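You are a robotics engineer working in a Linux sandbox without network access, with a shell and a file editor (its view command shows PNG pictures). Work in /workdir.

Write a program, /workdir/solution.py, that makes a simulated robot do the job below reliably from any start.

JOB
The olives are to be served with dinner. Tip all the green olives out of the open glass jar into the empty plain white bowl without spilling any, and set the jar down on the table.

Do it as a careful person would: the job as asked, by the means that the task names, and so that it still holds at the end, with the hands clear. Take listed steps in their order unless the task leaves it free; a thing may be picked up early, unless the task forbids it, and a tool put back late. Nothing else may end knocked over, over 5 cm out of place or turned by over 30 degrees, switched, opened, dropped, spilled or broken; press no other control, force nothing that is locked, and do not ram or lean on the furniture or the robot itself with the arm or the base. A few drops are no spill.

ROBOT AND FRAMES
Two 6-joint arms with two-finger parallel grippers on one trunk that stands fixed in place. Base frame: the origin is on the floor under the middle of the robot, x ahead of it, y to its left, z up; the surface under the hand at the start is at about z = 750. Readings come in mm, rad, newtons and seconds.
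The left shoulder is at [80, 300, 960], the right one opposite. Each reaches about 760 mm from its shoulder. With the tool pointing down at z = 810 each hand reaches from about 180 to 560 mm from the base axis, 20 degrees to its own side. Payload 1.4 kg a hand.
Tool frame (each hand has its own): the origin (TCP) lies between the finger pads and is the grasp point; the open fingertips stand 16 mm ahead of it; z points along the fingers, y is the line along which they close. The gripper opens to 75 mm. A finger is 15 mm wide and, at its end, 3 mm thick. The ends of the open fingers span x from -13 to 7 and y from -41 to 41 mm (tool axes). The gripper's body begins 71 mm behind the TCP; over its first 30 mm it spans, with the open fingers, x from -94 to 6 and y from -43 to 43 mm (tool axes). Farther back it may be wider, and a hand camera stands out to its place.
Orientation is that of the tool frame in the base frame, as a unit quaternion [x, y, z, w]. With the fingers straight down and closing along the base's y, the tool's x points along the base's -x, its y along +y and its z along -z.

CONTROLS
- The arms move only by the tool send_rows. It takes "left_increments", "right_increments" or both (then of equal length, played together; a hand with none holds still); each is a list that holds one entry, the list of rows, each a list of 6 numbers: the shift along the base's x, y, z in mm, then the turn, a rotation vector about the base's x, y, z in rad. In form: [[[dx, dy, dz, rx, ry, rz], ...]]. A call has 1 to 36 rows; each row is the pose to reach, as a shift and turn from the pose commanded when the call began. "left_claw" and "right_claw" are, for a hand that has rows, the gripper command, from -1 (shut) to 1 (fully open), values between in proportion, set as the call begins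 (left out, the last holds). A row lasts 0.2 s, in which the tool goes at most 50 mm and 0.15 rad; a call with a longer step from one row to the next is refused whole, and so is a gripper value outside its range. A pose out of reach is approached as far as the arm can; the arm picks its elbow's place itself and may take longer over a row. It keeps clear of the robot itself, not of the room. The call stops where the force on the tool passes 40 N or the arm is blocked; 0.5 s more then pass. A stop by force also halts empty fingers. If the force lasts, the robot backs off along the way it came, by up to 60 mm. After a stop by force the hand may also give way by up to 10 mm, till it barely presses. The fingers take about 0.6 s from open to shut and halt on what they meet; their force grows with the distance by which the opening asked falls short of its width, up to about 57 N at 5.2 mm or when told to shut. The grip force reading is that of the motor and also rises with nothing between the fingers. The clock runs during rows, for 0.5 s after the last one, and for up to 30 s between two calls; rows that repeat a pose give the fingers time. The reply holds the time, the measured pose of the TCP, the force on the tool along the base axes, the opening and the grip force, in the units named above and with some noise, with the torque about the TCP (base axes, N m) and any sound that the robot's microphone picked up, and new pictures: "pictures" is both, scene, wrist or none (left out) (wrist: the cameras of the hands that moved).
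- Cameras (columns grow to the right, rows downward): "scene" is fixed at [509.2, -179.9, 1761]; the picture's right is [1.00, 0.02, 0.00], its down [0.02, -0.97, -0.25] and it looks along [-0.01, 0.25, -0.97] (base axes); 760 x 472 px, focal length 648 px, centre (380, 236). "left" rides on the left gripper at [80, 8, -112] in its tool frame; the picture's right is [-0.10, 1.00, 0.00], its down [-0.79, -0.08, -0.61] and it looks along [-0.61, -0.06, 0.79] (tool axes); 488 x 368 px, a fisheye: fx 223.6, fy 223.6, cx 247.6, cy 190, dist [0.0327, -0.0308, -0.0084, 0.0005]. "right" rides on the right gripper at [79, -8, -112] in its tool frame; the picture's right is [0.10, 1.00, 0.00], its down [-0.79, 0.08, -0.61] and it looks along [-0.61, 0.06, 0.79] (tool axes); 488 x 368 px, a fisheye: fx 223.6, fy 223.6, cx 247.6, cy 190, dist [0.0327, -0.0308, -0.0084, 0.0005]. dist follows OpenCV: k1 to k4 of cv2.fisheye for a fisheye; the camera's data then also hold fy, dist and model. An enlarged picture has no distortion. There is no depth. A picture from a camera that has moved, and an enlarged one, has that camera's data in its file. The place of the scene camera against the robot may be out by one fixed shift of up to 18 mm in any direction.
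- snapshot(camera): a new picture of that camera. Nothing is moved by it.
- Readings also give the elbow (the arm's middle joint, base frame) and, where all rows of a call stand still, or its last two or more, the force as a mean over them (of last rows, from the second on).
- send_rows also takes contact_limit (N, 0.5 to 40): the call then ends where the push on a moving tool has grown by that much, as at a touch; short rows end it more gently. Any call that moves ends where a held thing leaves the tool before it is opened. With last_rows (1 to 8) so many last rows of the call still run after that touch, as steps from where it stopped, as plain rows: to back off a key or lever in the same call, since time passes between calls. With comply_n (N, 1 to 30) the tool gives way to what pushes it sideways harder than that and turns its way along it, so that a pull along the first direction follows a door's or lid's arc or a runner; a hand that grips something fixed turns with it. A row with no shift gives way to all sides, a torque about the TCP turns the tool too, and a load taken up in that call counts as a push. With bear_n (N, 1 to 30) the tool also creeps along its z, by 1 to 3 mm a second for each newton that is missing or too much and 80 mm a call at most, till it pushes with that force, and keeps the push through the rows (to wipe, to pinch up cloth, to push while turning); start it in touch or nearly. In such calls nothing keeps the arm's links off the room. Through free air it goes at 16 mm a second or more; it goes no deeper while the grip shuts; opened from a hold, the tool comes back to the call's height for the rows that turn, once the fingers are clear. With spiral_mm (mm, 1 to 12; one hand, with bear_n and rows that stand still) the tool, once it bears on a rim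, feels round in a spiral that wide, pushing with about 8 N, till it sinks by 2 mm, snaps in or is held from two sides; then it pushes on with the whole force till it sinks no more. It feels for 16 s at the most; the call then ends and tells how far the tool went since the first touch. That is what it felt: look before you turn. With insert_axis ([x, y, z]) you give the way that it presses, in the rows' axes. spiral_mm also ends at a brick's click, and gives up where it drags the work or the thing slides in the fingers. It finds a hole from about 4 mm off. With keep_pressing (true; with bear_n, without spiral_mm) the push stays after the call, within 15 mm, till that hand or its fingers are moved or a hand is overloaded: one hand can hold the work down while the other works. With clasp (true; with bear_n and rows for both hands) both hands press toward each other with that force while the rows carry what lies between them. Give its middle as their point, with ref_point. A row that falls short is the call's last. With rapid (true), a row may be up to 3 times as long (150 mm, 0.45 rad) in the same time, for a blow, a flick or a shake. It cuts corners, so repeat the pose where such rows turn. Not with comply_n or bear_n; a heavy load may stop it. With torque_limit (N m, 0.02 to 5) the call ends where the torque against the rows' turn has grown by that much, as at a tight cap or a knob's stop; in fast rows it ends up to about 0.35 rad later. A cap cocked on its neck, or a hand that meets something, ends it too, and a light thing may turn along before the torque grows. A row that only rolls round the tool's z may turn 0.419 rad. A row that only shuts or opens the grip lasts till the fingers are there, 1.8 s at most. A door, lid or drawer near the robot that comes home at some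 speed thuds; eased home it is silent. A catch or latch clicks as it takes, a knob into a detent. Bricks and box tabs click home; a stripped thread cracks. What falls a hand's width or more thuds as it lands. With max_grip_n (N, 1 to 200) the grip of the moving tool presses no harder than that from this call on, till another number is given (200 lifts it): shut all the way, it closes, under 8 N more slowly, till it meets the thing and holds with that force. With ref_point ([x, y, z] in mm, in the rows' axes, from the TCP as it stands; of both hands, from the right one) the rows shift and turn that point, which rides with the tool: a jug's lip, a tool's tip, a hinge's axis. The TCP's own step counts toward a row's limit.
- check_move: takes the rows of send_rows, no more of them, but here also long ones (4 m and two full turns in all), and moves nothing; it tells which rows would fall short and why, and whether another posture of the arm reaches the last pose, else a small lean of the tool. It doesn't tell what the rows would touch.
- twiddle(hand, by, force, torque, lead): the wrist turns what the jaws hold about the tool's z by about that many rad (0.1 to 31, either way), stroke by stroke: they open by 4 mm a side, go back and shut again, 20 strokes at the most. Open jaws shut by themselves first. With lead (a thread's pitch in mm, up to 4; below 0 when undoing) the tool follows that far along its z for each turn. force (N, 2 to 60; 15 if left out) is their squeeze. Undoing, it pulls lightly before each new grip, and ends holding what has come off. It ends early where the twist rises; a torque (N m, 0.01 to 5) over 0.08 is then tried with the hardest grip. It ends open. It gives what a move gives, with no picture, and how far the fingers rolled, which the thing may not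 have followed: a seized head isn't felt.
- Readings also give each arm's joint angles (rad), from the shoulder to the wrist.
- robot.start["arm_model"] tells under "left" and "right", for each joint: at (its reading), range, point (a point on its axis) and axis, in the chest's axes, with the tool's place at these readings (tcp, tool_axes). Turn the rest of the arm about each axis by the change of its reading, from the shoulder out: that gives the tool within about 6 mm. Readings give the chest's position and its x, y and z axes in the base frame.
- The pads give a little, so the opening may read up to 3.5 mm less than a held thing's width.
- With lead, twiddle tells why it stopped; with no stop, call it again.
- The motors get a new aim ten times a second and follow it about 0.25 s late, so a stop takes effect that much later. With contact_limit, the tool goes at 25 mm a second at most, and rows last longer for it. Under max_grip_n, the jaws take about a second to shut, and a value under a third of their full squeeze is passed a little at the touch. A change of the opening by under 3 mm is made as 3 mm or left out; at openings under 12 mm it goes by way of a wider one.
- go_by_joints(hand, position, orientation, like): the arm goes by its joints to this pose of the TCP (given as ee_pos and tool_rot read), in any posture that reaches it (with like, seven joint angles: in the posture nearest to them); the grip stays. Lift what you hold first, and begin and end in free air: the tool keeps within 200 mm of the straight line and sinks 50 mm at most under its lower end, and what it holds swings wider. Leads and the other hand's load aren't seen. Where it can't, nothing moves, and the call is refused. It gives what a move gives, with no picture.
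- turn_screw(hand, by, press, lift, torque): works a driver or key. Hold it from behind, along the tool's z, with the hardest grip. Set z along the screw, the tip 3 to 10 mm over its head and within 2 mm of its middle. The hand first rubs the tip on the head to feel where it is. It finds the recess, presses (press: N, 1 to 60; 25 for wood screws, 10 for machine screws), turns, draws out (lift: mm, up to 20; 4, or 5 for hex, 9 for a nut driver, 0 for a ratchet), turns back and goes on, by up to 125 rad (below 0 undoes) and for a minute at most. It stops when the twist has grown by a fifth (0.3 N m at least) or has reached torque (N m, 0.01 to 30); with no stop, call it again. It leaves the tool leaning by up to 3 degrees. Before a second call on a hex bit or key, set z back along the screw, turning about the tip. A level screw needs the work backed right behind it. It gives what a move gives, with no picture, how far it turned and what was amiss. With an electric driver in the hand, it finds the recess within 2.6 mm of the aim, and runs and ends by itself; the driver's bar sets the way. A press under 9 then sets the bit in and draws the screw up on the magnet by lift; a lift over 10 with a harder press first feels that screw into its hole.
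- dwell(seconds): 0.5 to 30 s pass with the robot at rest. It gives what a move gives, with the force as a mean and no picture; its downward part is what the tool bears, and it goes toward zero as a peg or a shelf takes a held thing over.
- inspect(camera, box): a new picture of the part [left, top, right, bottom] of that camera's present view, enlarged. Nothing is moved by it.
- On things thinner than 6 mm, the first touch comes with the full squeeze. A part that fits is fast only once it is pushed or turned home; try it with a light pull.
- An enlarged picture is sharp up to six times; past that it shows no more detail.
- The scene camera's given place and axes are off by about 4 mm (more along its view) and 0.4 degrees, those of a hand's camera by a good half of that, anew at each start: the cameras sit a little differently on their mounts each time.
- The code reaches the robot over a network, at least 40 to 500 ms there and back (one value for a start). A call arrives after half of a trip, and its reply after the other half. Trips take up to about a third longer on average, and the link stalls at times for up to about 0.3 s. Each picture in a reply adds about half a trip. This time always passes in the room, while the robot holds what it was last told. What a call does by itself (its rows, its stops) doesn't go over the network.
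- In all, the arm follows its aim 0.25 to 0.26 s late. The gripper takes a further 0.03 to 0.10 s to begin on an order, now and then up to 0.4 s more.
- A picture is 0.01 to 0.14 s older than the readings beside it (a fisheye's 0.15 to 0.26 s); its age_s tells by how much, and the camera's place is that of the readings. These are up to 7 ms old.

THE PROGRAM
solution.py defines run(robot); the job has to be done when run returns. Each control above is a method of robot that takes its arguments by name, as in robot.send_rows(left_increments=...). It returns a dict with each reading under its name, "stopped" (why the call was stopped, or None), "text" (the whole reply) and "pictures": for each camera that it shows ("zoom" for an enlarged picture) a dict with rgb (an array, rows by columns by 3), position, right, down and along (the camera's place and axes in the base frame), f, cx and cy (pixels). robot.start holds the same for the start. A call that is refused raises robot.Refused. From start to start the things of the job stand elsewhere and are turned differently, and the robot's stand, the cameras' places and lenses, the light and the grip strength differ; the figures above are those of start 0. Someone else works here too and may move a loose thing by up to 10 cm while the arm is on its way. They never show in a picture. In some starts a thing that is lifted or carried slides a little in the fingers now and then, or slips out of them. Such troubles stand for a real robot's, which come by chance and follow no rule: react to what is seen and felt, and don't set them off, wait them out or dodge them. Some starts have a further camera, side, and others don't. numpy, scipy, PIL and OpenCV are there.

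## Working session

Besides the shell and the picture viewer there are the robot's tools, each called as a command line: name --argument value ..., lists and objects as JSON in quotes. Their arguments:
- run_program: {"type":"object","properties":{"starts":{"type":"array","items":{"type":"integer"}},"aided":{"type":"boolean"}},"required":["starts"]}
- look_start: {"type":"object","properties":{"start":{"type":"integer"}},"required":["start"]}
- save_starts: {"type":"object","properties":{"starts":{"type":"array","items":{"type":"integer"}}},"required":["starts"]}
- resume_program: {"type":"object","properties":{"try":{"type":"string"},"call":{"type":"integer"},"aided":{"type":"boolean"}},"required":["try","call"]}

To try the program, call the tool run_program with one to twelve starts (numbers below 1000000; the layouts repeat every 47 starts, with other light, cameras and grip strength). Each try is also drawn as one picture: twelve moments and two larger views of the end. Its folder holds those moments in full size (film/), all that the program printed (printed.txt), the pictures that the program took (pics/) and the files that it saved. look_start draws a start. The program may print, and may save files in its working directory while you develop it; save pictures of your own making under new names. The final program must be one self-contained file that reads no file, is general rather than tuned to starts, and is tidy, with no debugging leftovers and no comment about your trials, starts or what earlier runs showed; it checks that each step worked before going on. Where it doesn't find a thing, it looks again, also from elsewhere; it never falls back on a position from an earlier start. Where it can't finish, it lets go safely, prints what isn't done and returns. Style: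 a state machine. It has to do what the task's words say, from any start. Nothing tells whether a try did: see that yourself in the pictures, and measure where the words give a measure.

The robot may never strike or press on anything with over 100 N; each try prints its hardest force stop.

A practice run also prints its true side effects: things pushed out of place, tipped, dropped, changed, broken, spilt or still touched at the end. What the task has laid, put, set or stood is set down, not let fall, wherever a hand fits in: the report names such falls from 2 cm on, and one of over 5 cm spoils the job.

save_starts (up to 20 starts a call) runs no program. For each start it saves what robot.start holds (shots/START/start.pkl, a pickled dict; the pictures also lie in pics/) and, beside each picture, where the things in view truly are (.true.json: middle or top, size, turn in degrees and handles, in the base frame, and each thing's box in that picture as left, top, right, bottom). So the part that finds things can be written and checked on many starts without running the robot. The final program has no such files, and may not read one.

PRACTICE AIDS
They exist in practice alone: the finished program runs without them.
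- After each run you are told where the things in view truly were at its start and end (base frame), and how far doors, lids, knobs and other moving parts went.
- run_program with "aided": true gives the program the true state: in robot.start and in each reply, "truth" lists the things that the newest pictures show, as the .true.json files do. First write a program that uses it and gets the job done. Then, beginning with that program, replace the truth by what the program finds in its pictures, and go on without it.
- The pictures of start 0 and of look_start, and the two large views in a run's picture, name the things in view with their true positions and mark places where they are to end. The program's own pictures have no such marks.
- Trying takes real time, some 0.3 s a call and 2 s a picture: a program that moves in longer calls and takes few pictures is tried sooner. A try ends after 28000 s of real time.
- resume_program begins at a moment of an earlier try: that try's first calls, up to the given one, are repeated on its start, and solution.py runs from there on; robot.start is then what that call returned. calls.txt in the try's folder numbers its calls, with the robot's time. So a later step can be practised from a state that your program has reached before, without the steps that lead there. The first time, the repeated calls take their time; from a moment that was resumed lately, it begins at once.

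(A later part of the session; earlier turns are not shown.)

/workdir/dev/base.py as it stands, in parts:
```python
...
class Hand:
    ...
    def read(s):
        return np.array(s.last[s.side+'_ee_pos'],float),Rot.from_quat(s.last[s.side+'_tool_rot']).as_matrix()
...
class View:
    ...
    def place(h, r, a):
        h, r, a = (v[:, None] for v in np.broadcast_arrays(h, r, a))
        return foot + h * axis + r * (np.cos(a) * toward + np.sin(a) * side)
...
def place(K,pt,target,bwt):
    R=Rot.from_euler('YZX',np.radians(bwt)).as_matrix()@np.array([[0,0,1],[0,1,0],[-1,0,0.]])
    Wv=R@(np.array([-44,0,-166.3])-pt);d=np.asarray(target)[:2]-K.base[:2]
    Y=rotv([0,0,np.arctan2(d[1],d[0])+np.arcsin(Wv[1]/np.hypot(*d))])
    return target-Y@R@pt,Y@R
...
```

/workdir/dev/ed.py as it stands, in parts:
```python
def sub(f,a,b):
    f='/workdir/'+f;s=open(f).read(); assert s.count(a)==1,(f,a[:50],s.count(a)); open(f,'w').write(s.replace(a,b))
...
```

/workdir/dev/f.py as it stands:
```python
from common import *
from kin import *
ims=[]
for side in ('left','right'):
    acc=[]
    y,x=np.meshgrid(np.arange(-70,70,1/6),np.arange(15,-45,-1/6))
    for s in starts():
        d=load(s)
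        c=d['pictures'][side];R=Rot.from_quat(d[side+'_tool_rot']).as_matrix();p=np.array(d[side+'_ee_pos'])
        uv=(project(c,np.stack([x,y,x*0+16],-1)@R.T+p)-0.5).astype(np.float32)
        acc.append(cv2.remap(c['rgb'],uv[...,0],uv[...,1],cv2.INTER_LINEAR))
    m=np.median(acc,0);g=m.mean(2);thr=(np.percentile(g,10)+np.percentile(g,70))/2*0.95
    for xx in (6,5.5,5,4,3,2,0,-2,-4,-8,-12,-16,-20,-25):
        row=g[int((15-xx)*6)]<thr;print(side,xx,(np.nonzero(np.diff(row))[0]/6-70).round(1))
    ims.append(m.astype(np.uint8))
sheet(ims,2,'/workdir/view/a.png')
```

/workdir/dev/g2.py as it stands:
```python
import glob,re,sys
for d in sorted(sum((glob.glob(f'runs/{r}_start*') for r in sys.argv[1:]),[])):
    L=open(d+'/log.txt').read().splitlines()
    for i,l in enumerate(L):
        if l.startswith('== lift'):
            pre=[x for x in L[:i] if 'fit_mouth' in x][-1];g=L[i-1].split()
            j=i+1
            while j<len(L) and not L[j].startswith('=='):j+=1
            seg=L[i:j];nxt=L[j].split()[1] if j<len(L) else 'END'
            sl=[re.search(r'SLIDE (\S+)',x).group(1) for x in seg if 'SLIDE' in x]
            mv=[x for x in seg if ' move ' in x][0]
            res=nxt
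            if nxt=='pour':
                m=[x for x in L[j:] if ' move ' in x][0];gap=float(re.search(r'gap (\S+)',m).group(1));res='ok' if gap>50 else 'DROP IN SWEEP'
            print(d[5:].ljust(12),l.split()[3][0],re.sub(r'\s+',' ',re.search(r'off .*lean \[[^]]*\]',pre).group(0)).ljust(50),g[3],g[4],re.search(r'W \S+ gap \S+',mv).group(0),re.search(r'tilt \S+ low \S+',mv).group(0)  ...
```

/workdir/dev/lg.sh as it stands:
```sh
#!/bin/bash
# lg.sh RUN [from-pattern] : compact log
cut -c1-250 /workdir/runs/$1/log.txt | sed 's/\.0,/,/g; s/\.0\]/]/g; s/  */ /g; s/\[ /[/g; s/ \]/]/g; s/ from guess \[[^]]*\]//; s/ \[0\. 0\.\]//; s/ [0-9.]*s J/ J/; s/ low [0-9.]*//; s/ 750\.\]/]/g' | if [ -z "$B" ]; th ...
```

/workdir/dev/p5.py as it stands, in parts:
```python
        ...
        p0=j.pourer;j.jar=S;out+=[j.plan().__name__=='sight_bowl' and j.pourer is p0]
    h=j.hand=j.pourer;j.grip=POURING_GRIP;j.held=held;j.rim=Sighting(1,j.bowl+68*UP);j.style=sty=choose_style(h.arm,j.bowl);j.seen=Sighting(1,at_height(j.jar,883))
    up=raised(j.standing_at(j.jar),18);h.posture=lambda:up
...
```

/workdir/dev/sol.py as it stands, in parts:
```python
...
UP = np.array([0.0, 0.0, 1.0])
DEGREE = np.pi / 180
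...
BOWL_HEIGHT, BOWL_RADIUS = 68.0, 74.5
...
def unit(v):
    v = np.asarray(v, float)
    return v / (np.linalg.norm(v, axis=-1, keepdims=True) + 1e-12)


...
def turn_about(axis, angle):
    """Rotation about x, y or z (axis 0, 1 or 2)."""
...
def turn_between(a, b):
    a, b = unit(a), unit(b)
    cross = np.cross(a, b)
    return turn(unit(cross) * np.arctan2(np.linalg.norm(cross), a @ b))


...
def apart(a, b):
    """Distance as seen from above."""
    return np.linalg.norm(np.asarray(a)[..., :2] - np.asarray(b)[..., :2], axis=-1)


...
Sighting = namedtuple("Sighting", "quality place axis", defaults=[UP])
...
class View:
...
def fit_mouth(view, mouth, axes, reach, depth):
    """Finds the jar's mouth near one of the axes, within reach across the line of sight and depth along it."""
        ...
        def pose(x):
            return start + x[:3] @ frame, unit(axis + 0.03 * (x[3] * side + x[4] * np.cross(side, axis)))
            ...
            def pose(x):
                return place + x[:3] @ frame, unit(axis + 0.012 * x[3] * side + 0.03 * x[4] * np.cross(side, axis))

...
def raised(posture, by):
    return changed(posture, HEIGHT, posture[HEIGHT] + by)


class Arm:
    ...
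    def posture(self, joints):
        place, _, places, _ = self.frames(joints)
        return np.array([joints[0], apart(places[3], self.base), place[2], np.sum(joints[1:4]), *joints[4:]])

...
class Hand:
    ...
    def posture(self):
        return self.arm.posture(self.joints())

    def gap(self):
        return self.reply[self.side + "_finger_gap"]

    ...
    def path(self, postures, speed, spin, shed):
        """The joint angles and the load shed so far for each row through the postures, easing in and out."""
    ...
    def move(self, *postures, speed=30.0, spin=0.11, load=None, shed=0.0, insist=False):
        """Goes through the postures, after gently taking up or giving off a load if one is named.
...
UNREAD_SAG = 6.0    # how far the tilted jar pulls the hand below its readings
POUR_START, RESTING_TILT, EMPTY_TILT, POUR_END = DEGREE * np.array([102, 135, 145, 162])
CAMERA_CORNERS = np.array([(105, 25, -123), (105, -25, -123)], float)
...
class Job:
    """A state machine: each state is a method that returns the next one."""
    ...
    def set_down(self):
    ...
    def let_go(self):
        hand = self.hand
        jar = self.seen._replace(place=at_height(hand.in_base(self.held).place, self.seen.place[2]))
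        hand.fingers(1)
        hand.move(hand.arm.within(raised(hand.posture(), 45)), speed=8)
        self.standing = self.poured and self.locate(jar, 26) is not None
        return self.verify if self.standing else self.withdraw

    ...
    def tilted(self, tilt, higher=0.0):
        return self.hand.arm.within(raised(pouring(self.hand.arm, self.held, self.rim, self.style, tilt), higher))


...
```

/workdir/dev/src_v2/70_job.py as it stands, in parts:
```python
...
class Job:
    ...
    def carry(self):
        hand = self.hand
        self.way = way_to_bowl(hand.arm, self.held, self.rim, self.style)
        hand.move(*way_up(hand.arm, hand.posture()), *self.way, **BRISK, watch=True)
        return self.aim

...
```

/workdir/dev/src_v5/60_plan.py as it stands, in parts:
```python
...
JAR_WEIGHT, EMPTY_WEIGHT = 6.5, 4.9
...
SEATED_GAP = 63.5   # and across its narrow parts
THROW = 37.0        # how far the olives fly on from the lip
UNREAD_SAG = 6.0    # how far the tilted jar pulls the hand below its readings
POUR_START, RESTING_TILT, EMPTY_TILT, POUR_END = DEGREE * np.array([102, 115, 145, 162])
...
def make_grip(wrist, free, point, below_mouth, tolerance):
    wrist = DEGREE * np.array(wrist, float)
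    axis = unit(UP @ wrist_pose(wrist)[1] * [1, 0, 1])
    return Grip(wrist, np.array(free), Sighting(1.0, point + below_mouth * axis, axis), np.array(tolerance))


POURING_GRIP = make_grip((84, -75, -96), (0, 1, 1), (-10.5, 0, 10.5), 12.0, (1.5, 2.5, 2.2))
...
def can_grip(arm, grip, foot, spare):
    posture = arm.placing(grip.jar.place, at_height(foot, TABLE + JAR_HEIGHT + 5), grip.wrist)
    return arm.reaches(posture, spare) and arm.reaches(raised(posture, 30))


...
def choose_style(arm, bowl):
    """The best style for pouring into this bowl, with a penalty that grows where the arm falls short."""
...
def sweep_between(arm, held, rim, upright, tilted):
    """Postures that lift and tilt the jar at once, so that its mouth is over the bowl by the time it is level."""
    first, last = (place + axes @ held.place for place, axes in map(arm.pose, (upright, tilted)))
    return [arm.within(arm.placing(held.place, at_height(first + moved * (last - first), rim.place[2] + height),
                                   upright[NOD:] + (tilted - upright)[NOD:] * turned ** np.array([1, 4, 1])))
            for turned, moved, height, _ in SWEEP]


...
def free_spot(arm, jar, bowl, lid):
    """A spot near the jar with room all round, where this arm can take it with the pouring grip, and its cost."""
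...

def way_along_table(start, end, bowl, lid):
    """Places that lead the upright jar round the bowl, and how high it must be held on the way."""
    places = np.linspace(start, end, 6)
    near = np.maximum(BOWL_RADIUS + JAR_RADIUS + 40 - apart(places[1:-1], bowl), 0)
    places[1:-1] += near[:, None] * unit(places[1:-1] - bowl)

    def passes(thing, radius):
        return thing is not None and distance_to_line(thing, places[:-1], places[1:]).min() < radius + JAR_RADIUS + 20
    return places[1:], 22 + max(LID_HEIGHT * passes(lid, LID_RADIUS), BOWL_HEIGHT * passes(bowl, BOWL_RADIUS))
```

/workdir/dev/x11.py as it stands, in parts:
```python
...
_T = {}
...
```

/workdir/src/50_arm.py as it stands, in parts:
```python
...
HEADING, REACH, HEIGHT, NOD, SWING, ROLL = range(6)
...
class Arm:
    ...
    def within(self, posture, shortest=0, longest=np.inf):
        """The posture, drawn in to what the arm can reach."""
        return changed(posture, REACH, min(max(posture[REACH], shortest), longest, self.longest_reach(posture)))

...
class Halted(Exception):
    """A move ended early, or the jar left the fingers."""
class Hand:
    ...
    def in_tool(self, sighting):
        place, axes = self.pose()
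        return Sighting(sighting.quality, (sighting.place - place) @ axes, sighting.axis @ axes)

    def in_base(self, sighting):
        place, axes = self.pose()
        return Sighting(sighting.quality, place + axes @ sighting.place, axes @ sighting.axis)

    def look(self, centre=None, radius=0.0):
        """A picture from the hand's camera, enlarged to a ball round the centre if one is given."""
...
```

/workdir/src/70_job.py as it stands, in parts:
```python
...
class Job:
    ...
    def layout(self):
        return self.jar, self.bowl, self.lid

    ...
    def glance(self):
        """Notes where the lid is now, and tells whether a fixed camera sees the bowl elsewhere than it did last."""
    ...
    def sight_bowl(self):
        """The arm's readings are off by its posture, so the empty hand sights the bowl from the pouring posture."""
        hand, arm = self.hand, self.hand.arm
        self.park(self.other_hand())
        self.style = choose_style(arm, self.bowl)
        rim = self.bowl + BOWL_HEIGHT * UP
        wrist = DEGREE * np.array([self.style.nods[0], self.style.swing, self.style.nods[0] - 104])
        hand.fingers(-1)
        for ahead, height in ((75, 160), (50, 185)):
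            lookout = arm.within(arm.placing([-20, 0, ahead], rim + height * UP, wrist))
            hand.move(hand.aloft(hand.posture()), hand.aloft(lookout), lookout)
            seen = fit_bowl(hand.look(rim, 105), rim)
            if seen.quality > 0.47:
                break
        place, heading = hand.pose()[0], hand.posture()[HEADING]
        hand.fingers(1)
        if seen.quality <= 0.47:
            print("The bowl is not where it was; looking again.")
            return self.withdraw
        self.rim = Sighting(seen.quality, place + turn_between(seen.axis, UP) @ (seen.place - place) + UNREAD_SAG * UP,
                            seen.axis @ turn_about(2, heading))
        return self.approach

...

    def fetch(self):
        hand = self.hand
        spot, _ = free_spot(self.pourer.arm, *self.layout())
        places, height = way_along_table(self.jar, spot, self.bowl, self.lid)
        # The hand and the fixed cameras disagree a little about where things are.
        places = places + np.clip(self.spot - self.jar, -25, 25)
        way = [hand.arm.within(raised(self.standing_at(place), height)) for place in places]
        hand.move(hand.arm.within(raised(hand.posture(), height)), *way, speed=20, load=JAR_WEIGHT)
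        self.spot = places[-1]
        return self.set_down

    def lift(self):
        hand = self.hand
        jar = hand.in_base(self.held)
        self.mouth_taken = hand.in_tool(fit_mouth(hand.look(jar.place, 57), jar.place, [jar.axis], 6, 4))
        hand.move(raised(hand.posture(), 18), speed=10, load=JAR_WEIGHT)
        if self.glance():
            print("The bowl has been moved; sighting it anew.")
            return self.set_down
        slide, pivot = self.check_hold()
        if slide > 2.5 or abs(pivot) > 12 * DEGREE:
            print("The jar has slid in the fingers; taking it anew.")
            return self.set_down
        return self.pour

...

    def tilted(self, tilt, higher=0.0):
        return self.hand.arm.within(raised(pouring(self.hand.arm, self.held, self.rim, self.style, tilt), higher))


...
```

```bash
cd /workdir; cat > dev/sl.sh <<'EOF'
for d in runs/$1_*; do echo -n "$(basename $d) "; sed -n '/== shake_out/,/== let_go/p' $d/log.txt | grep -E 'fit_slide|fit_mouth' | sed 's/.*fit_slide q \([0-9.]*\).*SLIDE \([-0-9.]*\).*/S \1 \2;/; s/.*fit_mouth q \([0-9.]*\).*off \(\[[^]]*\]\) lean \(\[[^]]*\]\).*/M \1 \2 \3;/' | head -8| tr '\n' ' ' | sed 's/  */ /g'; echo; done
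EOF
bash dev/sl.sh 051; python3 dev/g2.py 051 | sed 's/  */ /g'; for d in runs/051_*; do grep -A2 '== pour' $d/log.txt | grep AIM; done | cut -c30-90; dev/lg.sh 051_start171 '== pour' | grep -v find_ | head -5;  dev/lg.sh 051_start149 '== pour' | grep -v find_ | head -4
```

```text
051_start112 S 0.38 -2.5; M 0.51 [-1.8 -0.9 0.4] [-0.1 7.5 -0.4]; S 0.52 0.5; M 0.69 [-3.8 0.3 1. ] [-0. 6.8 -0.2]; 
051_start129 S 0.41 -2.7; M 0.51 [2.2 0.8 2.5] [-0.1 1.9 -0.4]; S 0.57 1.5; 
051_start143 S 0.60 -0.7; S 0.64 -0.0; 
051_start144 S 0.11 4.0; M 0.58 [3.7 0.2 0.2] [-0. 17.3 -0.1]; S 0.11 1.7; M 0.49 [ 1.9 -1.1 1.3] [ 0.5 17.3 1.8]; S 0.26 -4.0; M 0.60 [-0.1 0.4 1. ] [0.1 4.6 0.3]; S 0.35 0.7; M 0.66 [-6.2 -1.1 2.4] [-0.1 5.8 -0.4]; 
051_start149 S 0.41 -3.2; M 0.56 [ 0.7 -0.3 1.8] [-0.3 4.6 -1.1]; S 0.35 2.7; M 0.58 [-6.6 1.1 3. ] [-0.2 6.8 -0.7]; 
051_start171 
051_start184 S 0.52 -2.2; M 0.56 [1.9 0.3 0.2] [ 0.1 -1. 0.3]; S 0.64 0.5; 
051_start218 S 0.20 -0.2; M 0.40 [-4.8 1.1 -0.2] [-0.2 9.7 -0.8]; S 0.32 8.5; M 0.48 [-8.8 0.8 1.4] [-0.5 7.2 -2. ]; 
051_start112 l off [ 0.7 0.4 -0.2] lean [0.1 0.6 0.3] 63.2 55.3 W 6.3 gap 63.2 tilt 1 low 767.0 ['0.2'] ok
051_start129 r off [ 0.8 -1.3 -1.2] lean [-0.2 -0.5 -0.6] 63.0 53.9 W 6.1 gap 63.0 tilt 1 low 768.0 ['1.7'] ok
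051_start143 l off [-0.3 -0.3 -0.8] lean [-0.6 -2.3 -2.1] 63.1 54.9 W 6.0 gap 63.1 tilt 1 low 769.0 ['-0.7'] ok
051_start144 r off [ 0.9 1.8 -0.5] lean [-0.5 3.1 -2. ] 63.2 55.3 W 6.5 gap 63.2 tilt 0 low 766.0 ['0.0'] ok
051_start144 r off [-0.7 0.5 -0.9] lean [-0.1 0.2 -0.3] 63.2 53.6 W 0.0 gap 0.0 tilt 0 low 750.0 [] recover
051_start144 r off [-0.5 0.2 0.3] lean [ 0.1 -0.2 0.5] 63.1 55.2 W 5.4 gap 63.1 tilt 2 low 772.0 ['0.7'] ok
051_start149 l off [ 1. 0.3 -1.6] lean [-0.3 -1. -1. ] 63.0 57.0 W 6.6 gap 63.0 tilt 0 low 765.0 ['0.0'] DROP IN SWEEP
051_start149 l off [-0.9 1.1 1.3] lean [-0.4 0.1 -1.4] 63.2 57.1 W 5.8 gap 63.2 tilt 1 low 771.0 ['-0.2'] ok
051_start171 r off [-1. -0.3 -1.2] lean [ 0. -0.7 0.1] 63.4 51.3 W 6.5 gap 63.3 tilt 1 low 766.0 ['2.7'] set_down
051_start171 r off [ 0.6 1.5 -0.9] lean [-0. -0.2 -0.1] 63.1 52.0 W 6.7 gap 63.1 tilt 1 low 765.0 ['-0.5'] DROP IN SWEEP
051_start184 r off [ 1.3 -0.7 -0.5] lean [-0.2 -1.2 -0.8] 63.3 51.0 W 6.4 gap 63.3 tilt 1 low 766.0 ['0.2'] ok
051_start218 r off [ 0.6 0.3 -0.5] lean [-0.2 -0.5 -0.8] 63.5 50.9 W 6.0 gap 63.5 tilt 1 low 769.0 ['0.0'] ok
up) [ 1.7 -7.5  5.4] tilt mine 144 true 142 rim-true [-0.4 -6
up) [-3.2 -4.7  1.2] tilt mine 144 true 146 rim-true [-8.9  8
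up) [  3.8 -10.3   2.8] tilt mine 145 true 143 rim-true [ 1.1
up) [ -0.1 -13.4   1.3] tilt mine 145 true 142 rim-true [-4.4
up) [ 2.2 -0.4  4.9] tilt mine 145 true 144 rim-true [-3.8  6
up) [  -8.8  174.9 -156.1] tilt mine 95 true 0 rim-true [-5.5
up) [ 5.8 -6.   5.1] tilt mine 144 true 142 rim-true [-5.1  1
up) [  89.9    1.9 -131.3] tilt mine 116 true 0 rim-true [-0.
up) [ 5.7 -4.1  6.4] tilt mine 145 true 145 rim-true [ 7.  -1
up) [ 9.8 -5.7  3.9] tilt mine 144 true 140 rim-true [-0.2  6
== pour #74 right jar [482. 58.] bowl [596. -190.] lid [550. 244.] Style(swing=-78, nods=(0, -5), penalty=0) 
 TEXT ['heard: thud']
 AIM true-mine (out, left, up) [89.9 1.9 -131.3] tilt mine 116 true 0 rim-true [-0.3 4.6 4.1]
 #75 move t 157.4 n 32 [640. -157.9 923.5] err [35.9 17.7 40.2] wr [-10. -78.1 -74.4] sag 0.002 W 0.0 gap 0.0 J[774, -94, 816] tilt 0
== recover #75 right jar [482. 58.] bowl [596. -190.] lid [550. 244.] 
== pour #31 left jar [584. 198.] bowl [508. -46.] lid [546. 302.] Style(swing=-68, nods=(0, -10), penalty=2) 
 TEXT ['heard: thud']
 AIM true-mine (out, left, up) [-8.8 174.9 -156.1] tilt mine 95 true 0 rim-true [-5.5 0.3 8.9]
 #32 move t 58.1 n 31 [567.2 -22.6 975.3] err [45.3 21.7 87.5] wr [2.8 -74.7 -81.9] sag 0.003 W 0.0 gap 0.0 J[672, 124, 816] tilt 0
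```

```bash
cd /workdir; grep -h "^POURING_GRIP\|^NECK\b\|^GRIP" runs/*/solution.py | cut -c1-150| uniq -c | head -30; for f in x1 x2 x5 x6 x7 x8; do echo "--- $f"; cut -c1-220 dev/$f.py; done; ls runs | sed 's/_.*//' | uniq -c | tr '\n' ' '
```

```text
      8 POURING_GRIP = make_grip((84, -75, -96), (0, 1, 1), (-22, 0, -1), 13.0)
      2 POURING_GRIP = make_grip((84, -75, -96), (0, 1, 1), (-10.5, 0, 10.5), 12.0, (1.2, 2.5, 2))
      7 POURING_GRIP = make_grip((84, -75, -96), (0, 1, 1), (-10.5, 0, 10.5), 12.0, (1.5, 2.5, 2.2))
      1 POURING_GRIP = make_grip((84, -55, -96), (0, 1, 1), (-10.5, 0, 10.5), 20.0, (1.5, 2.5, 2.2))
      1 POURING_GRIP = make_grip((84, -75, -96), (0, 1, 1), (-10.5, 0, 10.5), 12.0, (1.5, 2.5, 2.2))
      1 POURING_GRIP = make_grip((84, -55, -96), (0, 1, 1), (-10.5, 0, 10.5), 20.0, (1.5, 2.5, 2.2))
      1 POURING_GRIP = make_grip((84, -75, -96), (0, 1, 1), (-10.5, 0, 10.5), 12.0, (1.5, 2.5, 2.2))
      1 POURING_GRIP = make_grip((84, -55, -96), (0, 1, 1), (-10.5, 0, 10.5), 20.0, (1.5, 2.5, 2.2))
      1 POURING_GRIP = make_grip((84, -75, -96), (0, 1, 1), (-10.5, 0, 10.5), 12.0, (1.5, 2.5, 2.2))
      1 POURING_GRIP = make_grip((84, -55, -96), (0, 1, 1), (-10.5, 0, 10.5), 20.0, (1.5, 2.5, 2.2))
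     99 POURING_GRIP = make_grip((84, -75, -96), (0, 1, 1), (-10.5, 0, 10.5), 12.0, (1.5, 2.5, 2.2))
      8 POURING_GRIP = make_grip((84, -75, -96), (0, 1, 1), (-10.5, 0, 10.5), 14.0, (1.5, 2.5, 2.2))
--- x1


np.set_printoptions(suppress=True, precision=1, linewidth=200)
def J(r): return [t for t in r['truth'] if t['name'].startswith('jar')][0]
def run(robot):
    job=Job(robot);job.prepare();job.survey();job.plan();job.approach()
    hand=job.hand;g=POURING_GRIP
    hand.settle(raised(holding(hand.arm,g,g.jar,job.seen),30),tolerance=4,speed=20)
    hand.settle(holding(hand.arm,g,g.jar,job.seen))
    job.seen=job.locate(job.seen,8)
    off=job.seen.place-np.array(J(hand.reply)['centre'])
    def P(b,up):
        gg=g._replace(wrist=DEGREE*np.array([b,-75,b-180.]))
        c=np.array(J(hand.reply)['centre']);c[2]=816
        return raised(holding(hand.arm,gg,g.jar,job.seen._replace(place=c+off)),up)
    for rnd in range(3):
        for b in (76,94,110,124):
            out=[]
            for up in (7,2,-3,-7):
                hand.settle(P(b,up),tries=3)
                R=hand.pose()[1];head=np.arctan2(R[1,1],R[0,1])/DEGREE;y0=J(hand.reply)['yaw']
                hand.fingers(-1);p,R=hand.pose()
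                out.append('| d %.1f yaw %.0f>%.0f gap %.1f'%(job.seen.place[2]-(p+R@[-22,0,-1])[2],y0-head,J(hand.reply)['yaw']-head,hand.gap()))
                if b==124 and up==-7: hand.move(P(74,up),spin=0.04)
                hand.fingers(1)
            print(b,*out)
--- x2


np.set_printoptions(suppress=True, precision=1, linewidth=200)
def run(robot):
    job=Job(robot);job.prepare()
    h=job.hands[0];g=POURING_GRIP
    for po in (h.arm.placing(g.jar.place,np.array([520,230,960.]),g.wrist),h.arm.placing(g.jar.place,np.array([700,260,960.]),FETCHING_GRIPS[0].wrist)):
        h.move(po);q=h.arm.joints(po)
        for pat in ([1,1,1,1,1,1],[1,-1,1,-1,1,-1]):
            for sg in (1,-1):
                d=sg*np.array(pat)
                h.send([q-0.05*d]*2+list(np.linspace(q-0.05*d,q,6))+[q]*2);a=1000*(q-h.joints())
                out=[]
                for k in (0.004,0.008,0.012):
                    h.send([q+k*d]*4);out.append(1000*(h.aim-h.joints()))
                print(d,a.round(),*[o.round() for o in out])
        for dz in (5,-8,2,-2,10):
            out=[]
            for k in range(4):
                h.move(raised(po,dz),speed=5,insist=k>0);out.append(h.pose()[0]-h.arm.pose(raised(po,dz))[0])
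            print(dz,*out)
--- x5


import pickle
np.set_printoptions(suppress=True, precision=1, linewidth=200)
class Proxy:
    def __init__(s, r, n):
        s.r = r; s.start = pickle.load(open(f'/workdir/shots/{n}/start.pkl','rb'))
    def __getattr__(s, k): return getattr(s.r, k)
def run(robot):
    hand = Hand(Proxy(robot, 0), 'left'); hand.reply = robot.start
    held = POURING_GRIP.jar
    hand.load = 5.4; hand.load_point = held.place - 68*held.axis
    hand.aim = hand.joints() + 5.6*hand.arm.sag(hand.joints(), hand.load_point)
    rim = np.array([600,-60,826.]); style = choose_style(hand.arm, held, rim)
    way = way_to_bowl(hand.arm, held, rim, style)
    def look():
        jar = hand.in_base(held); s = fit_mouth(hand.look(jar.place,57), jar.place, [jar.axis], 12, 4)
        h = hand.in_tool(s); print(hand.reply['clock'],hand.posture()[3:]/DEGREE, 'q %.2f'%s.quality, h.place-held.place, np.cross(held.axis,h.axis)/DEGREE, hand.gap(), hand.reply['left_gripper_force'])
    look()
    try:
        for k in range(4):
            hand.move(*way[1:], spin=0.1); look()
            hand.move(*way[-2::-1], spin=0.1); look()
    except Halted as e: print(e, hand.reply['clock'], hand.posture()[3:]/DEGREE, hand.pose()[0])
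--- x6


np.set_printoptions(suppress=True, precision=1, linewidth=200)
_N=[0]
def J(r): return [t for t in r['truth'] if t['name'].startswith('jar')][0]
def lift(self):
    global POURING_GRIP
    hand=self.hand; _N[0]+=1; t0=hand.reply['clock']
    rel=lambda: hand.pose()[0][2]-J(hand.reply)['centre'][2]
    r0=rel(); last=(0,hand.gap()); here=raised(hand.posture(),30)
    print('w%d gap %.1f:'%(self.grip.wrist[1]/DEGREE,hand.gap()),end=' ')
    POURING_GRIP = GR[_N[0]%2]
    try:
        hand.move(here,speed=6,load=JAR_WEIGHT)
        while hand.reply['clock']-t0<110:
            r=rel()-r0
            if abs(r-last[0])>1.4 or abs(hand.gap()-last[1])>0.5:
                print('%.0fs %.0f (%.1f t%d)'%(hand.reply['clock']-t0,r,hand.gap(),J(hand.reply)['tilt']),end=' | '); last=r,hand.gap()
            hand.move(changed(here,HEADING,here[0]+0.03),raised(here,r),speed=8)
    except Halted as e:
        print('DROP %.0f'%(hand.reply['clock']-t0))
        return None if _N[0]>=6 else self.recover
    print('kept'); self.held=self.taken=self.held._replace(place=self.held.place-r*self.held.axis)
    return None if _N[0]>=6 else self.set_down
Job.lift=lift
Job.MOST_VISITS=30
GR=[POURING_GRIP,make_grip((84, -55, -96), (0, 1, 1), (-10.5, 0, 10.5), 20.0, (1.5, 2.5, 2.2))]
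SEATED_GAP=70
--- x7


np.set_printoptions(suppress=True, precision=0, linewidth=200)
def J(r): return [t for t in r['truth'] if t['name'].startswith('jar')][0]
def carry(self):
    hand=self.hand; t0=hand.reply['clock']
    self.rim=self.bowl+(BOWL_HEIGHT+8)*UP; self.style=choose_style(hand.arm,self.held,self.rim)
    way=[hand.aloft(hand.posture(),235),*way_to_bowl(hand.arm,self.held,self.rim,self.style)]
    rel=lambda:(J(hand.reply)['centre']-hand.pose()[0])@hand.pose()[1]
    try:
        hand.move(*way[:2],speed=35,spin=0.13,load=6.0); hand.move(*way[2:-1],self.tilted(POUR_START),speed=40,spin=0.14)
        print('W',hand.load,hand.reply[hand.side+'_gripper_force'],self.held.place-self.grip.jar.place)
        for tilt,T in ((76,200),):
            here=raised(self.tilted(tilt*DEGREE),15); t0=hand.reply['clock']; last=None
            print('\ntilt',tilt,end=': ')
            while hand.reply['clock']-t0<T:
                hand.move(changed(here,HEADING,here[0]+0.03),here,speed=8)
                r=rel()
                if last is None or np.abs(r-last).max()>1.8:
                    print('%.0fs'%(hand.reply['clock']-t0),r,hand.gap(),'t%d'%J(hand.reply)['tilt'],end=' | '); last=r
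    except Halted as e: print('DROP %.0f'%(hand.reply['clock']-t0),str(e)[:60])
Job.lift=carry
--- x8


np.set_printoptions(suppress=True, precision=1, linewidth=200)
_N=[0]
def J(r): return [t for t in r['truth'] if t['name'].startswith('jar')][0]
def lift(self):
    hand=self.hand; _N[0]+=1; t0=hand.reply['clock']; v=(10,35)[_N[0]%2]
    rel=lambda: hand.pose()[0][2]-J(hand.reply)['centre'][2]
    r0=rel()+2; low=hand.posture(); here=raised(low,70); r=0
    print('v%d:'%v,end=' ')
    try:
        hand.move(raised(low,15),speed=5,load=6.0); print('%.0f'%(rel()-r0),end=' ')
        for k in range(3 if v==10 else 6):
            hand.move(here,changed(here,HEADING,here[0]+0.12*hand.outward),here,raised(low,25),speed=v); r=rel()-r0; print('%.0f'%r,end=' ')
    except Halted as e:
        print('DROP %.0f'%(hand.reply['clock']-t0),str(e)[11:17],J(hand.reply)['tilt'])
        return None if _N[0]>=12 or J(hand.reply)['tilt']>30 else self.recover
    print('kept %.0f'%(hand.reply['clock']-t0)); self.held=self.taken=self.held._replace(place=self.held.place-r*self.held.axis)
    return None if _N[0]>=12 else self.set_down
Job.lift=lift
Job.MOST_VISITS=60
      1 004       1 005       1 006       3 007       1 008       1 009       1 010       1 011       1 012       1 013       1 014       1 015       1 016       1 017       1 018       1 019       1 020       1 021       1 022       1 023       1 024       1 025       1 026       1 027       2 028       2 029       2 030       2 031       1 032       1 033       1 034       1 035       4 036       4 037       4 038       4 039       4 040       2 041      10 042       7 043      12 044       8 045      12 046       2 047      12 048      12 049       6 050       8 051 
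```

```bash
cd /workdir; python3 - <<'EOF'
import sys; sys.path.insert(0,'dev')
from ed import *
P='src/60_plan.py'
sub(P,"THROW = 37.0","THROW = 47.0")
EOF
cp dev/x11.py dev/x15.py; cat >> dev/x15.py <<'EOF'
_GR=[make_grip((84,-75,-96),(0,1,1),(z-21,0,z),14.0,(1.5,2.5,2.2)) for z in (10.5,3.5,-5.0)]
_N=[0,None]
def _rel(self):
    h=self.hand; self.robot.dwell(seconds=0.5); p,R=h.pose()
    return (np.array(_T["jar of green olives"]["centre"])-p)@R
def _next():
    global POURING_GRIP
    _N[0]+=1; POURING_GRIP=_GR[(_N[0]+_N[1])%3]
_prep=Job.prepare
def prepare(self):
    _N[1]=int(abs(self.robot.start["pictures"]["scene"]["position"][0])*10)%3; _next(); return _prep(self)
Job.prepare=prepare
Job.sight_bowl=lambda self:self.approach
def pour(self):
    hand=self.hand; self.rim=Sighting(1,self.bowl+(BOWL_HEIGHT+30)*UP); self.style=choose_style(hand.arm,self.bowl)
    tip=self.tilted(96*DEGREE); here=hand.posture(); up=raised(here,35)
    sw=sweep_between(hand.arm,self.held,self.rim.place[2]-15,here,tip); r0=_rel(self)
    print("z%d g%.1f"%(self.grip.jar.place[2]+3.6,hand.gap()),end=" ")
    try:
        for k in range(2):
            hand.move(*sw,tip,*sw[::-1],up,here,speed=[80]*12+[8],spin=[.36]*4+[.28,.05,.05]+[.36]*4+[.15,.15])
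            r=_rel(self)-r0; print("(%.0f,%.0f)"%(r[0],r[2]),end=" ")
    except Halted as e:
        print("DROP",str(e)[15:17],end=" | "); _next(); return None if _N[0]>6 else self.recover
    print("|",end=" "); self.set_down(); self.let_go(); _next()
    if _N[0]>6: return None
    self.grip=POURING_GRIP
    return self.approach
Job.pour=pour
Job.MOST_VISITS=40
_print=print
def print(*a,**k):
    if "file" in k or "end" in k: _print(*a,**k)
    else: _print("<"+str(a[0])[8:22]+">",end=" ")
EOF
dev/build.sh x15
```

```text
1335 solution.py
```

run_program --starts '[184,149,171,218]' --aided true

```text
start 184: the program ran to its end; ended at 417 s after 189 calls; force stops 0; side effects: none; picture: runs/052_start184/film.png
truly, at the start (base frame, mm): jar of green olives middle [538.0, -50.0, 816.0], turned 62.0 degrees; cereal bowl middle [561.0, -237.0, 784.0], turned 165.0 degrees; lid middle [550.0, 200.0, 757.0], turned -90.0 degrees; dinner fork middle [705.0, -433.0, 772.0], turned 19.0 degrees; piece of stuffing middle [763.0, -370.0, 769.0], turned -51.0 degrees; piece of stuffing middle [784.0, -377.0, 768.0], turned -90.0 degrees
truly, at the end (base frame, mm): jar of green olives middle [563.0, -50.0, 816.0], turned 62.0 degrees; cereal bowl middle [561.0, -237.0, 784.0], turned 165.0 degrees; lid middle [550.0, 200.0, 757.0], turned -90.0 degrees; pint glass middle [907.0, -102.0, 829.0], turned -90.0 degrees; piece of stuffing middle [763.0, -370.0, 769.0], turned -51.0 degrees; piece of stuffing middle [784.0, -377.0, 768.0], turned -90.0 degrees; stuffed squash middle [853.0, -339.0, 783.0]; tongs middle [932.0, 123.0, 765.0], turned -90.0 degrees; dinner fork middle [705.0, -433.0, 772.0], turned 19.0 degrees
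truly, parts that move: tongs arm turns from 0 (shut) to 44 (open) degrees: -0 at the start, -0 to -0 on the way, -0 at the end
z-5 g63.0 (-1,-1) (-1,-1) | z10 g63.3 (-1,-2) (-1,-1) | z3 g63.0 (-0,-1) (1,-1) | z-5 g62.7 (1,-2) (0,-3) | z10 g63.3 (-1,0) (-1,1) | z3 g63.6 (2,10) (3,9) |

start 149: the program ran to its end; ended at 67 s after 36 calls; force stops 0; side effects: pickle jar tipped; spilled 11 ml or g; spilled 11 ml, and the words allow no drop; something was spilt; picture: runs/052_start149/film.png
truly, at the start (base frame, mm): jar of green olives middle [592.0, 191.0, 816.0], turned 29.0 degrees; cereal bowl middle [517.0, -49.0, 784.0], turned 122.0 degrees; lid middle [550.0, 300.0, 757.0], turned -90.0 degrees; dinner fork middle [705.0, -333.0, 772.0], turned 19.0 degrees; piece of stuffing middle [763.0, -270.0, 769.0], turned -51.0 degrees; piece of stuffing middle [784.0, -277.0, 768.0], turned -90.0 degrees
truly, at the end (base frame, mm): jar of green olives middle [786.0, 106.0, 792.0], turned -63.0 degrees; cereal bowl middle [517.0, -49.0, 784.0], turned 122.0 degrees; lid middle [550.0, 300.0, 757.0], turned -90.0 degrees; pint glass middle [907.0, -2.0, 829.0], turned -90.0 degrees; tongs middle [932.0, 223.0, 765.0], turned -90.0 degrees
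truly, parts that move: burger sauce bottle flip lid turns from 0 (shut) to 150 (open) degrees: -0 at the start, -0 to -0 on the way, -0 at the end; tongs arm turns from 0 (shut) to 44 (open) degrees: -0 at the start, -0 to -0 on the way, -0 at the end
z10 g63.0 (-6,1) DROP 17 |

start 171: the program ran to its end; ended at 526 s after 245 calls; force stops 0; side effects: pickle jar tipped; spilled 2 ml, and the words allow no drop; something was spilt; picture: runs/052_start171/film.png
truly, at the start (base frame, mm): jar of green olives middle [477.0, 59.0, 816.0], turned -42.0 degrees; cereal bowl middle [601.0, -188.0, 784.0], turned 17.0 degrees; lid middle [550.0, 250.0, 757.0], turned -90.0 degrees; dinner fork middle [705.0, -383.0, 772.0], turned 19.0 degrees; piece of stuffing middle [763.0, -320.0, 769.0], turned -51.0 degrees; piece of stuffing middle [784.0, -327.0, 768.0], turned -90.0 degrees
truly, at the end (base frame, mm): jar of green olives middle [585.0, 85.0, 792.0], turned -159.0 degrees; cereal bowl middle [601.0, -188.0, 784.0], turned 17.0 degrees; lid middle [550.0, 250.0, 757.0], turned -90.0 degrees; pint glass middle [907.0, -52.0, 829.0], turned -90.0 degrees
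truly, parts that move: tongs arm turns from 0 (shut) to 44 (open) degrees: -0 at the start, -0 to -0 on the way, -0 at the end
z10 g64.0 (-8,-4) DROP 17 | z3 g63.8 DROP 5  | z-5 g62.9 (-6,1) (-7,-1) | z10 g63.2 (-6,-2) DROP 17 |

start 218: the program ran to its end; ended at 759 s after 361 calls; force stops 0; side effects: none; picture: runs/052_start218/film.png
truly, at the start (base frame, mm): jar of green olives middle [477.0, 59.0, 816.0], turned -42.0 degrees; cereal bowl middle [601.0, -188.0, 784.0], turned 17.0 degrees; lid middle [550.0, 250.0, 757.0], turned -90.0 degrees; dinner fork middle [705.0, -383.0, 772.0], turned 19.0 degrees; piece of stuffing middle [763.0, -320.0, 769.0], turned -51.0 degrees; piece of stuffing middle [784.0, -327.0, 768.0], turned -90.0 degrees
truly, at the end (base frame, mm): jar of green olives middle [479.0, -12.0, 816.0], turned -50.0 degrees; cereal bowl middle [601.0, -188.0, 784.0], turned 17.0 degrees; lid middle [550.0, 250.0, 757.0], turned -90.0 degrees; pint glass middle [907.0, -52.0, 829.0], turned -90.0 degrees; piece of stuffing middle [763.0, -320.0, 769.0], turned -51.0 degrees
truly, parts that move: tongs arm turns from 0 (shut) to 44 (open) degrees: -0 at the start, -0 to -0 on the way, -0 at the end
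<in 'lift': sto> z10 g63.5 (-3,1) (-11,-1) | z3 g63.1 DROP 4  | <has slid in th> z-5 g63.1 DROP 6  | z10 g63.1 DROP 5  | z3 g63.1 (-8,-2) (-8,-1) | z-5 g62.7 (-4,-3) (-9,-0) |
```

```bash
cd /workdir; python3 - <<'EOF'
import sys; sys.path.insert(0,'dev')
from ed import *
A,P,J='src/50_arm.py','src/60_plan.py','src/70_job.py'
s=open(J).read()
a=s.index("    def fetch(self):");b=s.index("        if self.glance():\n            print(\"The bowl has been moved; sighting")
s=s[:a]+'''    def fetch(self):
        self.carry(free_spot(self.pourer.arm, *self.layout())[0])
        return self.set_down

    def lift(self):
        hand = self.hand
        jar = hand.in_base(self.held)
        self.mouth_taken = hand.in_tool(fit_mouth(hand.look(jar.place, 57), jar.place, [jar.axis], 6, 4))
        self.carry(spot_by_bowl(hand.arm, *self.layout()))
'''+s[b:]
open(J,'w').write(s)
sub(J,'''    def tilted(self, tilt''','''    def carry(self, spot):
        """Takes the upright jar low over the table to the spot."""
        if self.glance():
            raise Halted("the bowl has been moved")
        hand = self.hand
        places, height = way_along_table(self.jar, spot, self.bowl, self.lid)
        # The hand and the fixed cameras disagree a little about where things are.
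        places = places + np.clip(self.spot - self.jar, -35, 35)
        postures = [hand.posture(), *map(self.standing_at, places)]
        hand.move(*(hand.arm.within(raised(posture, height)) for posture in postures),
                  speed=[12] + [20] * len(places), load=JAR_WEIGHT)
        self.jar, self.spot = spot, places[-1]

    def tilted(self, tilt''')
sub(P,'''def way_along_table''','''def spot_by_bowl(arm, jar, bowl, lid):
    """Where to start tilting, so that the jar does not travel far while it is high and aslant."""
    spot, _ = free_spot(arm, bowl + 130 * unit(jar - bowl), bowl, lid)
    return spot if apart(spot, bowl) < apart(jar, bowl) - 25 else jar


def way_along_table''')
s=open('dev/p5.py').read()
s=s.replace("    h=j.hand=j.pourer;j.grip","    S=spot_by_bowl(j.pourer.arm,j.jar,j.bowl,j.lid);out+=['| st',S[:2],'%d>%d'%(apart(j.jar,B),apart(S,B)),'h',way_along_table(j.jar,S,j.bowl,j.lid)[1],can_grip(j.pourer.arm,POURING_GRIP,S,5)];j.jar=S\n    h=j.hand=j.pourer;j.grip")
open('dev/p5.py','w').write(s)
EOF
dev/build.sh; python3 dev/p5.py | sed 's/ \[[0-9. ]*\] .*| st/ st/; s/  */ /g'
```

```text
1228 solution.py
0 appr r l st [464. 44.] 176>176 h 22.0 True | w -68 0 pen 2 rows 30 4 sag 0.163 0.146 tilt 162 q4 -68 clr 35 20 x 746
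1 appr r l st [488. -20.] 206>206 h 22.0 True | w -48 0 pen 13 rows 30 4 sag 0.196 0.182 tilt 162 q4 -65 clr 35 19 x 799
2 sigh l l st [485. 98.] 175>175 h 22.0 True | w -78 0 pen 0 rows 31 4 sag 0.140 0.122 tilt 162 q4 -68 clr 35 21 x 621
3 appr r l st [448. 60.] 183>183 h 22.0 True | w -80 20 pen 1 rows 31 4 sag 0.130 0.111 tilt 162 q4 -59 clr 35 24 x 659
4 appr r l st [504. -28.] 177>177 h 22.0 True | w -78 0 pen 0 rows 31 4 sag 0.141 0.123 tilt 162 q4 -67 clr 35 21 x 761
5 appr r l st [488. 4.] 177>177 h 22.0 True | w -78 0 pen 0 rows 31 4 sag 0.138 0.120 tilt 162 q4 -71 clr 35 21 x 730
6 appr r l st [ 520. -108.] 268>179 h 22.0 True | w -68 0 pen 2 rows 30 4 sag 0.161 0.144 tilt 162 q4 -71 clr 35 20 x 802
7 appr r l st [496. -4.] 179>179 h 22.0 True | w -78 0 pen 0 rows 31 4 sag 0.137 0.119 tilt 162 q4 -72 clr 35 21 x 729
8 sigh l l st [528. 132.] 251>181 h 22.0 True | w -68 0 pen 2 rows 30 4 sag 0.161 0.144 tilt 162 q4 -71 clr 35 20 x 695
9 appr r l st [448. 60.] 178>178 h 22.0 True | w -78 0 pen 0 rows 31 4 sag 0.134 0.117 tilt 162 q4 -75 clr 35 21 x 675
10 appr l l st [520. 116.] 241>183 h 22.0 True | w -68 0 pen 2 rows 30 4 sag 0.162 0.145 tilt 162 q4 -71 clr 35 20 x 684
11 appr r l st [448. 68.] 166>166 h 22.0 True | w -78 0 pen 0 rows 31 4 sag 0.137 0.119 tilt 162 q4 -72 clr 35 21 x 683
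12 appr r l st [448. 60.] 182>182 h 22.0 True | w -78 0 pen 0 rows 31 4 sag 0.137 0.119 tilt 162 q4 -72 clr 35 21 x 695
13 appr r l st [472. 36.] 177>177 h 22.0 True | w -80 20 pen 1 rows 31 4 sag 0.129 0.110 tilt 162 q4 -61 clr 35 24 x 658
14 appr r l st [480. 28.] 198>198 h 22.0 True | w -80 20 pen 1 rows 31 4 sag 0.128 0.109 tilt 162 q4 -62 clr 35 24 x 666
15 appr r l st [472. 36.] 181>181 h 22.0 True | w -80 20 pen 1 rows 31 4 sag 0.131 0.112 tilt 162 q4 -59 clr 35 24 x 675
16 appr r l st [480. 28.] 196>196 h 22.0 True | w -78 0 pen 0 rows 31 4 sag 0.137 0.120 tilt 162 q4 -71 clr 35 21 x 724
17 appr r l st [480. -20.] 176>176 h 22.0 True | w -68 0 pen 2 rows 30 4 sag 0.160 0.143 tilt 162 q4 -73 clr 35 20 x 762
18 appr l l st [504. 76.] 252>182 h 22.0 True | w -78 0 pen 0 rows 31 4 sag 0.138 0.121 tilt 162 q4 -70 clr 35 21 x 614
19 appr r l st [496. 4.] 202>202 h 22.0 True | w -58 0 pen 7 rows 30 4 sag 0.183 0.167 tilt 162 q4 -65 clr 35 19 x 800
20 appr r l st [480. 28.] 175>175 h 22.0 True | w -78 0 pen 0 rows 31 4 sag 0.143 0.126 tilt 162 q4 -63 clr 35 21 x 752
21 appr r l st [464. 36.] 180>180 h 22.0 True | w -48 0 pen 13 rows 30 4 sag 0.196 0.181 tilt 162 q4 -66 clr 35 19 x 742
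22 appr r l st [456. 52.] 173>173 h 22.0 True | w -78 0 pen 0 rows 31 4 sag 0.133 0.116 tilt 162 q4 -77 clr 35 21 x 670
23 appr r l st [480. 12.] 178>178 h 22.0 True | w -78 0 pen 0 rows 31 4 sag 0.132 0.115 tilt 162 q4 -78 clr 35 21 x 690
24 appr r l st [488. -36.] 179>179 h 22.0 True | w -78 0 pen 0 rows 31 4 sag 0.143 0.126 tilt 162 q4 -63 clr 35 21 x 777
25 appr r l st [448. 60.] 182>182 h 22.0 True | w -68 0 pen 2 rows 30 4 sag 0.163 0.146 tilt 162 q4 -68 clr 35 20 x 736
26 appr r l st [ 520. -108.] 256>177 h 22.0 True | w -78 0 pen 0 rows 31 4 sag 0.135 0.118 tilt 162 q4 -74 clr 35 21 x 742
27 appr l l st [560. 140.] 143>143 h 36.0 True | w -58 0 pen 7 rows 30 4 sag 0.180 0.164 tilt 162 q4 -69 clr 23 19 x 769
28 appr r l st [464. 44.] 179>179 h 22.0 True | w -58 0 pen 7 rows 30 4 sag 0.180 0.164 tilt 162 q4 -69 clr 35 19 x 743
29 appr l l st [504. 84.] 207>179 h 22.0 True | w -68 0 pen 2 rows 30 4 sag 0.164 0.147 tilt 162 q4 -67 clr 35 20 x 685
30 sigh r r st [488. -52.] 276>176 h 22.0 True | w -78 0 pen 0 rows 31 4 sag 0.142 0.124 tilt 162 q4 -65 clr 35 21 x 772
31 appr l l st [576. 164.] 184>184 h 22.0 True | w -68 0 pen 2 rows 30 4 sag 0.160 0.143 tilt 162 q4 -72 clr 35 20 x 714
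32 appr r l st [488. 20.] 179>179 h 22.0 True | w -78 0 pen 0 rows 31 4 sag 0.134 0.117 tilt 162 q4 -75 clr 35 21 x 703
33 appr l l st [568. 132.] 183>183 h 22.0 True | w -78 0 pen 0 rows 31 4 sag 0.134 0.117 tilt 162 q4 -75 clr 35 21 x 673
34 appr r l st [504. -4.] 177>177 h 22.0 True | w -80 20 pen 1 rows 31 4 sag 0.126 0.107 tilt 162 q4 -65 clr 35 24 x 653
35 appr r l st [496. -12.] 198>198 h 22.0 True | w -78 0 pen 0 rows 31 4 sag 0.134 0.117 tilt 162 q4 -75 clr 35 21 x 720
36 sigh l l st [496. 76.] 223>177 h 22.0 True | w -78 0 pen 0 rows 31 4 sag 0.136 0.118 tilt 162 q4 -73 clr 35 21 x 604
37 appr r l st [488. -52.] 252>181 h 22.0 True | w -80 20 pen 1 rows 31 4 sag 0.130 0.111 tilt 162 q4 -60 clr 35 24 x 702
38 appr l l st [512. 76.] 216>176 h 22.0 True | w -68 0 pen 2 rows 30 4 sag 0.162 0.145 tilt 162 q4 -69 clr 35 20 x 663
39 appr r l st [512. -20.] 177>177 h 22.0 True | w -80 20 pen 1 rows 31 4 sag 0.130 0.111 tilt 162 q4 -60 clr 35 24 x 690
40 appr r l st [480. 28.] 181>181 h 22.0 True | w -68 0 pen 2 rows 30 4 sag 0.162 0.145 tilt 162 q4 -70 clr 35 20 x 758
41 appr r l st [504. -76.] 244>176 h 22.0 True | w -68 0 pen 2 rows 30 4 sag 0.164 0.146 tilt 162 q4 -68 clr 35 20 x 804
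42 appr r l st [464. 44.] 178>178 h 22.0 True | w -80 20 pen 1 rows 31 4 sag 0.129 0.109 tilt 162 q4 -62 clr 35 24 x 652
43 sigh r r st [538. -50.] 188>188 h 22.0 True | w -78 0 pen 0 rows 31 4 sag 0.135 0.117 tilt 162 q4 -74 clr 35 21 x 734
44 appr r l st [488. 20.] 180>180 h 22.0 True | w -78 0 pen 0 rows 31 4 sag 0.135 0.118 tilt 162 q4 -74 clr 35 21 x 709
45 appr r l st [520. -60.] 292>252 h 22.0 True | w 15 0 pen 35 rows 33 4 sag 0.214 0.216 tilt 162 q4 -41 clr 35 19 x 811
46 appr r l st [480. -44.] 220>177 h 22.0 True | w -78 0 pen 0 rows 31 4 sag 0.143 0.126 tilt 162 q4 -63 clr 35 21 x 775
```

```bash
cd /workdir; python3 - <<'EOF'
import sys; sys.path.insert(0,'dev')
from ed import *
A,P,J='src/50_arm.py','src/60_plan.py','src/70_job.py'
sub(P,"[102, 135, 145, 162]","[102, 125, 145, 162]")
sub(P,"(-10.5, 0, 10.5), 14.0,","(-10.5, 0, 10.5), 13.0,")
sub(P,"UNREAD_SAG = 6.0    # how far the tilted jar pulls the hand below its readings","UNREAD_SAG = np.array([1.5, -4.0, -5.0])  # how far the tilted jar pulls the hand off its readings: out, left, up")
sub(J,"""        place, heading = hand.pose()[0], hand.posture()[HEADING]
""","""        place, heading = hand.pose()[0], turn_about(2, hand.posture()[HEADING])
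""")
sub(J,"""        self.rim = Sighting(seen.quality, place + turn_between(seen.axis, UP) @ (seen.place - place) + UNREAD_SAG * UP,
                            seen.axis @ turn_about(2, heading))
""","""        rim = place + turn_between(seen.axis, UP) @ (seen.place - place) - heading @ UNREAD_SAG
        self.rim = Sighting(seen.quality, rim, seen.axis @ heading)
""")
EOF
dev/build.sh x11
```

```text
1313 solution.py
```

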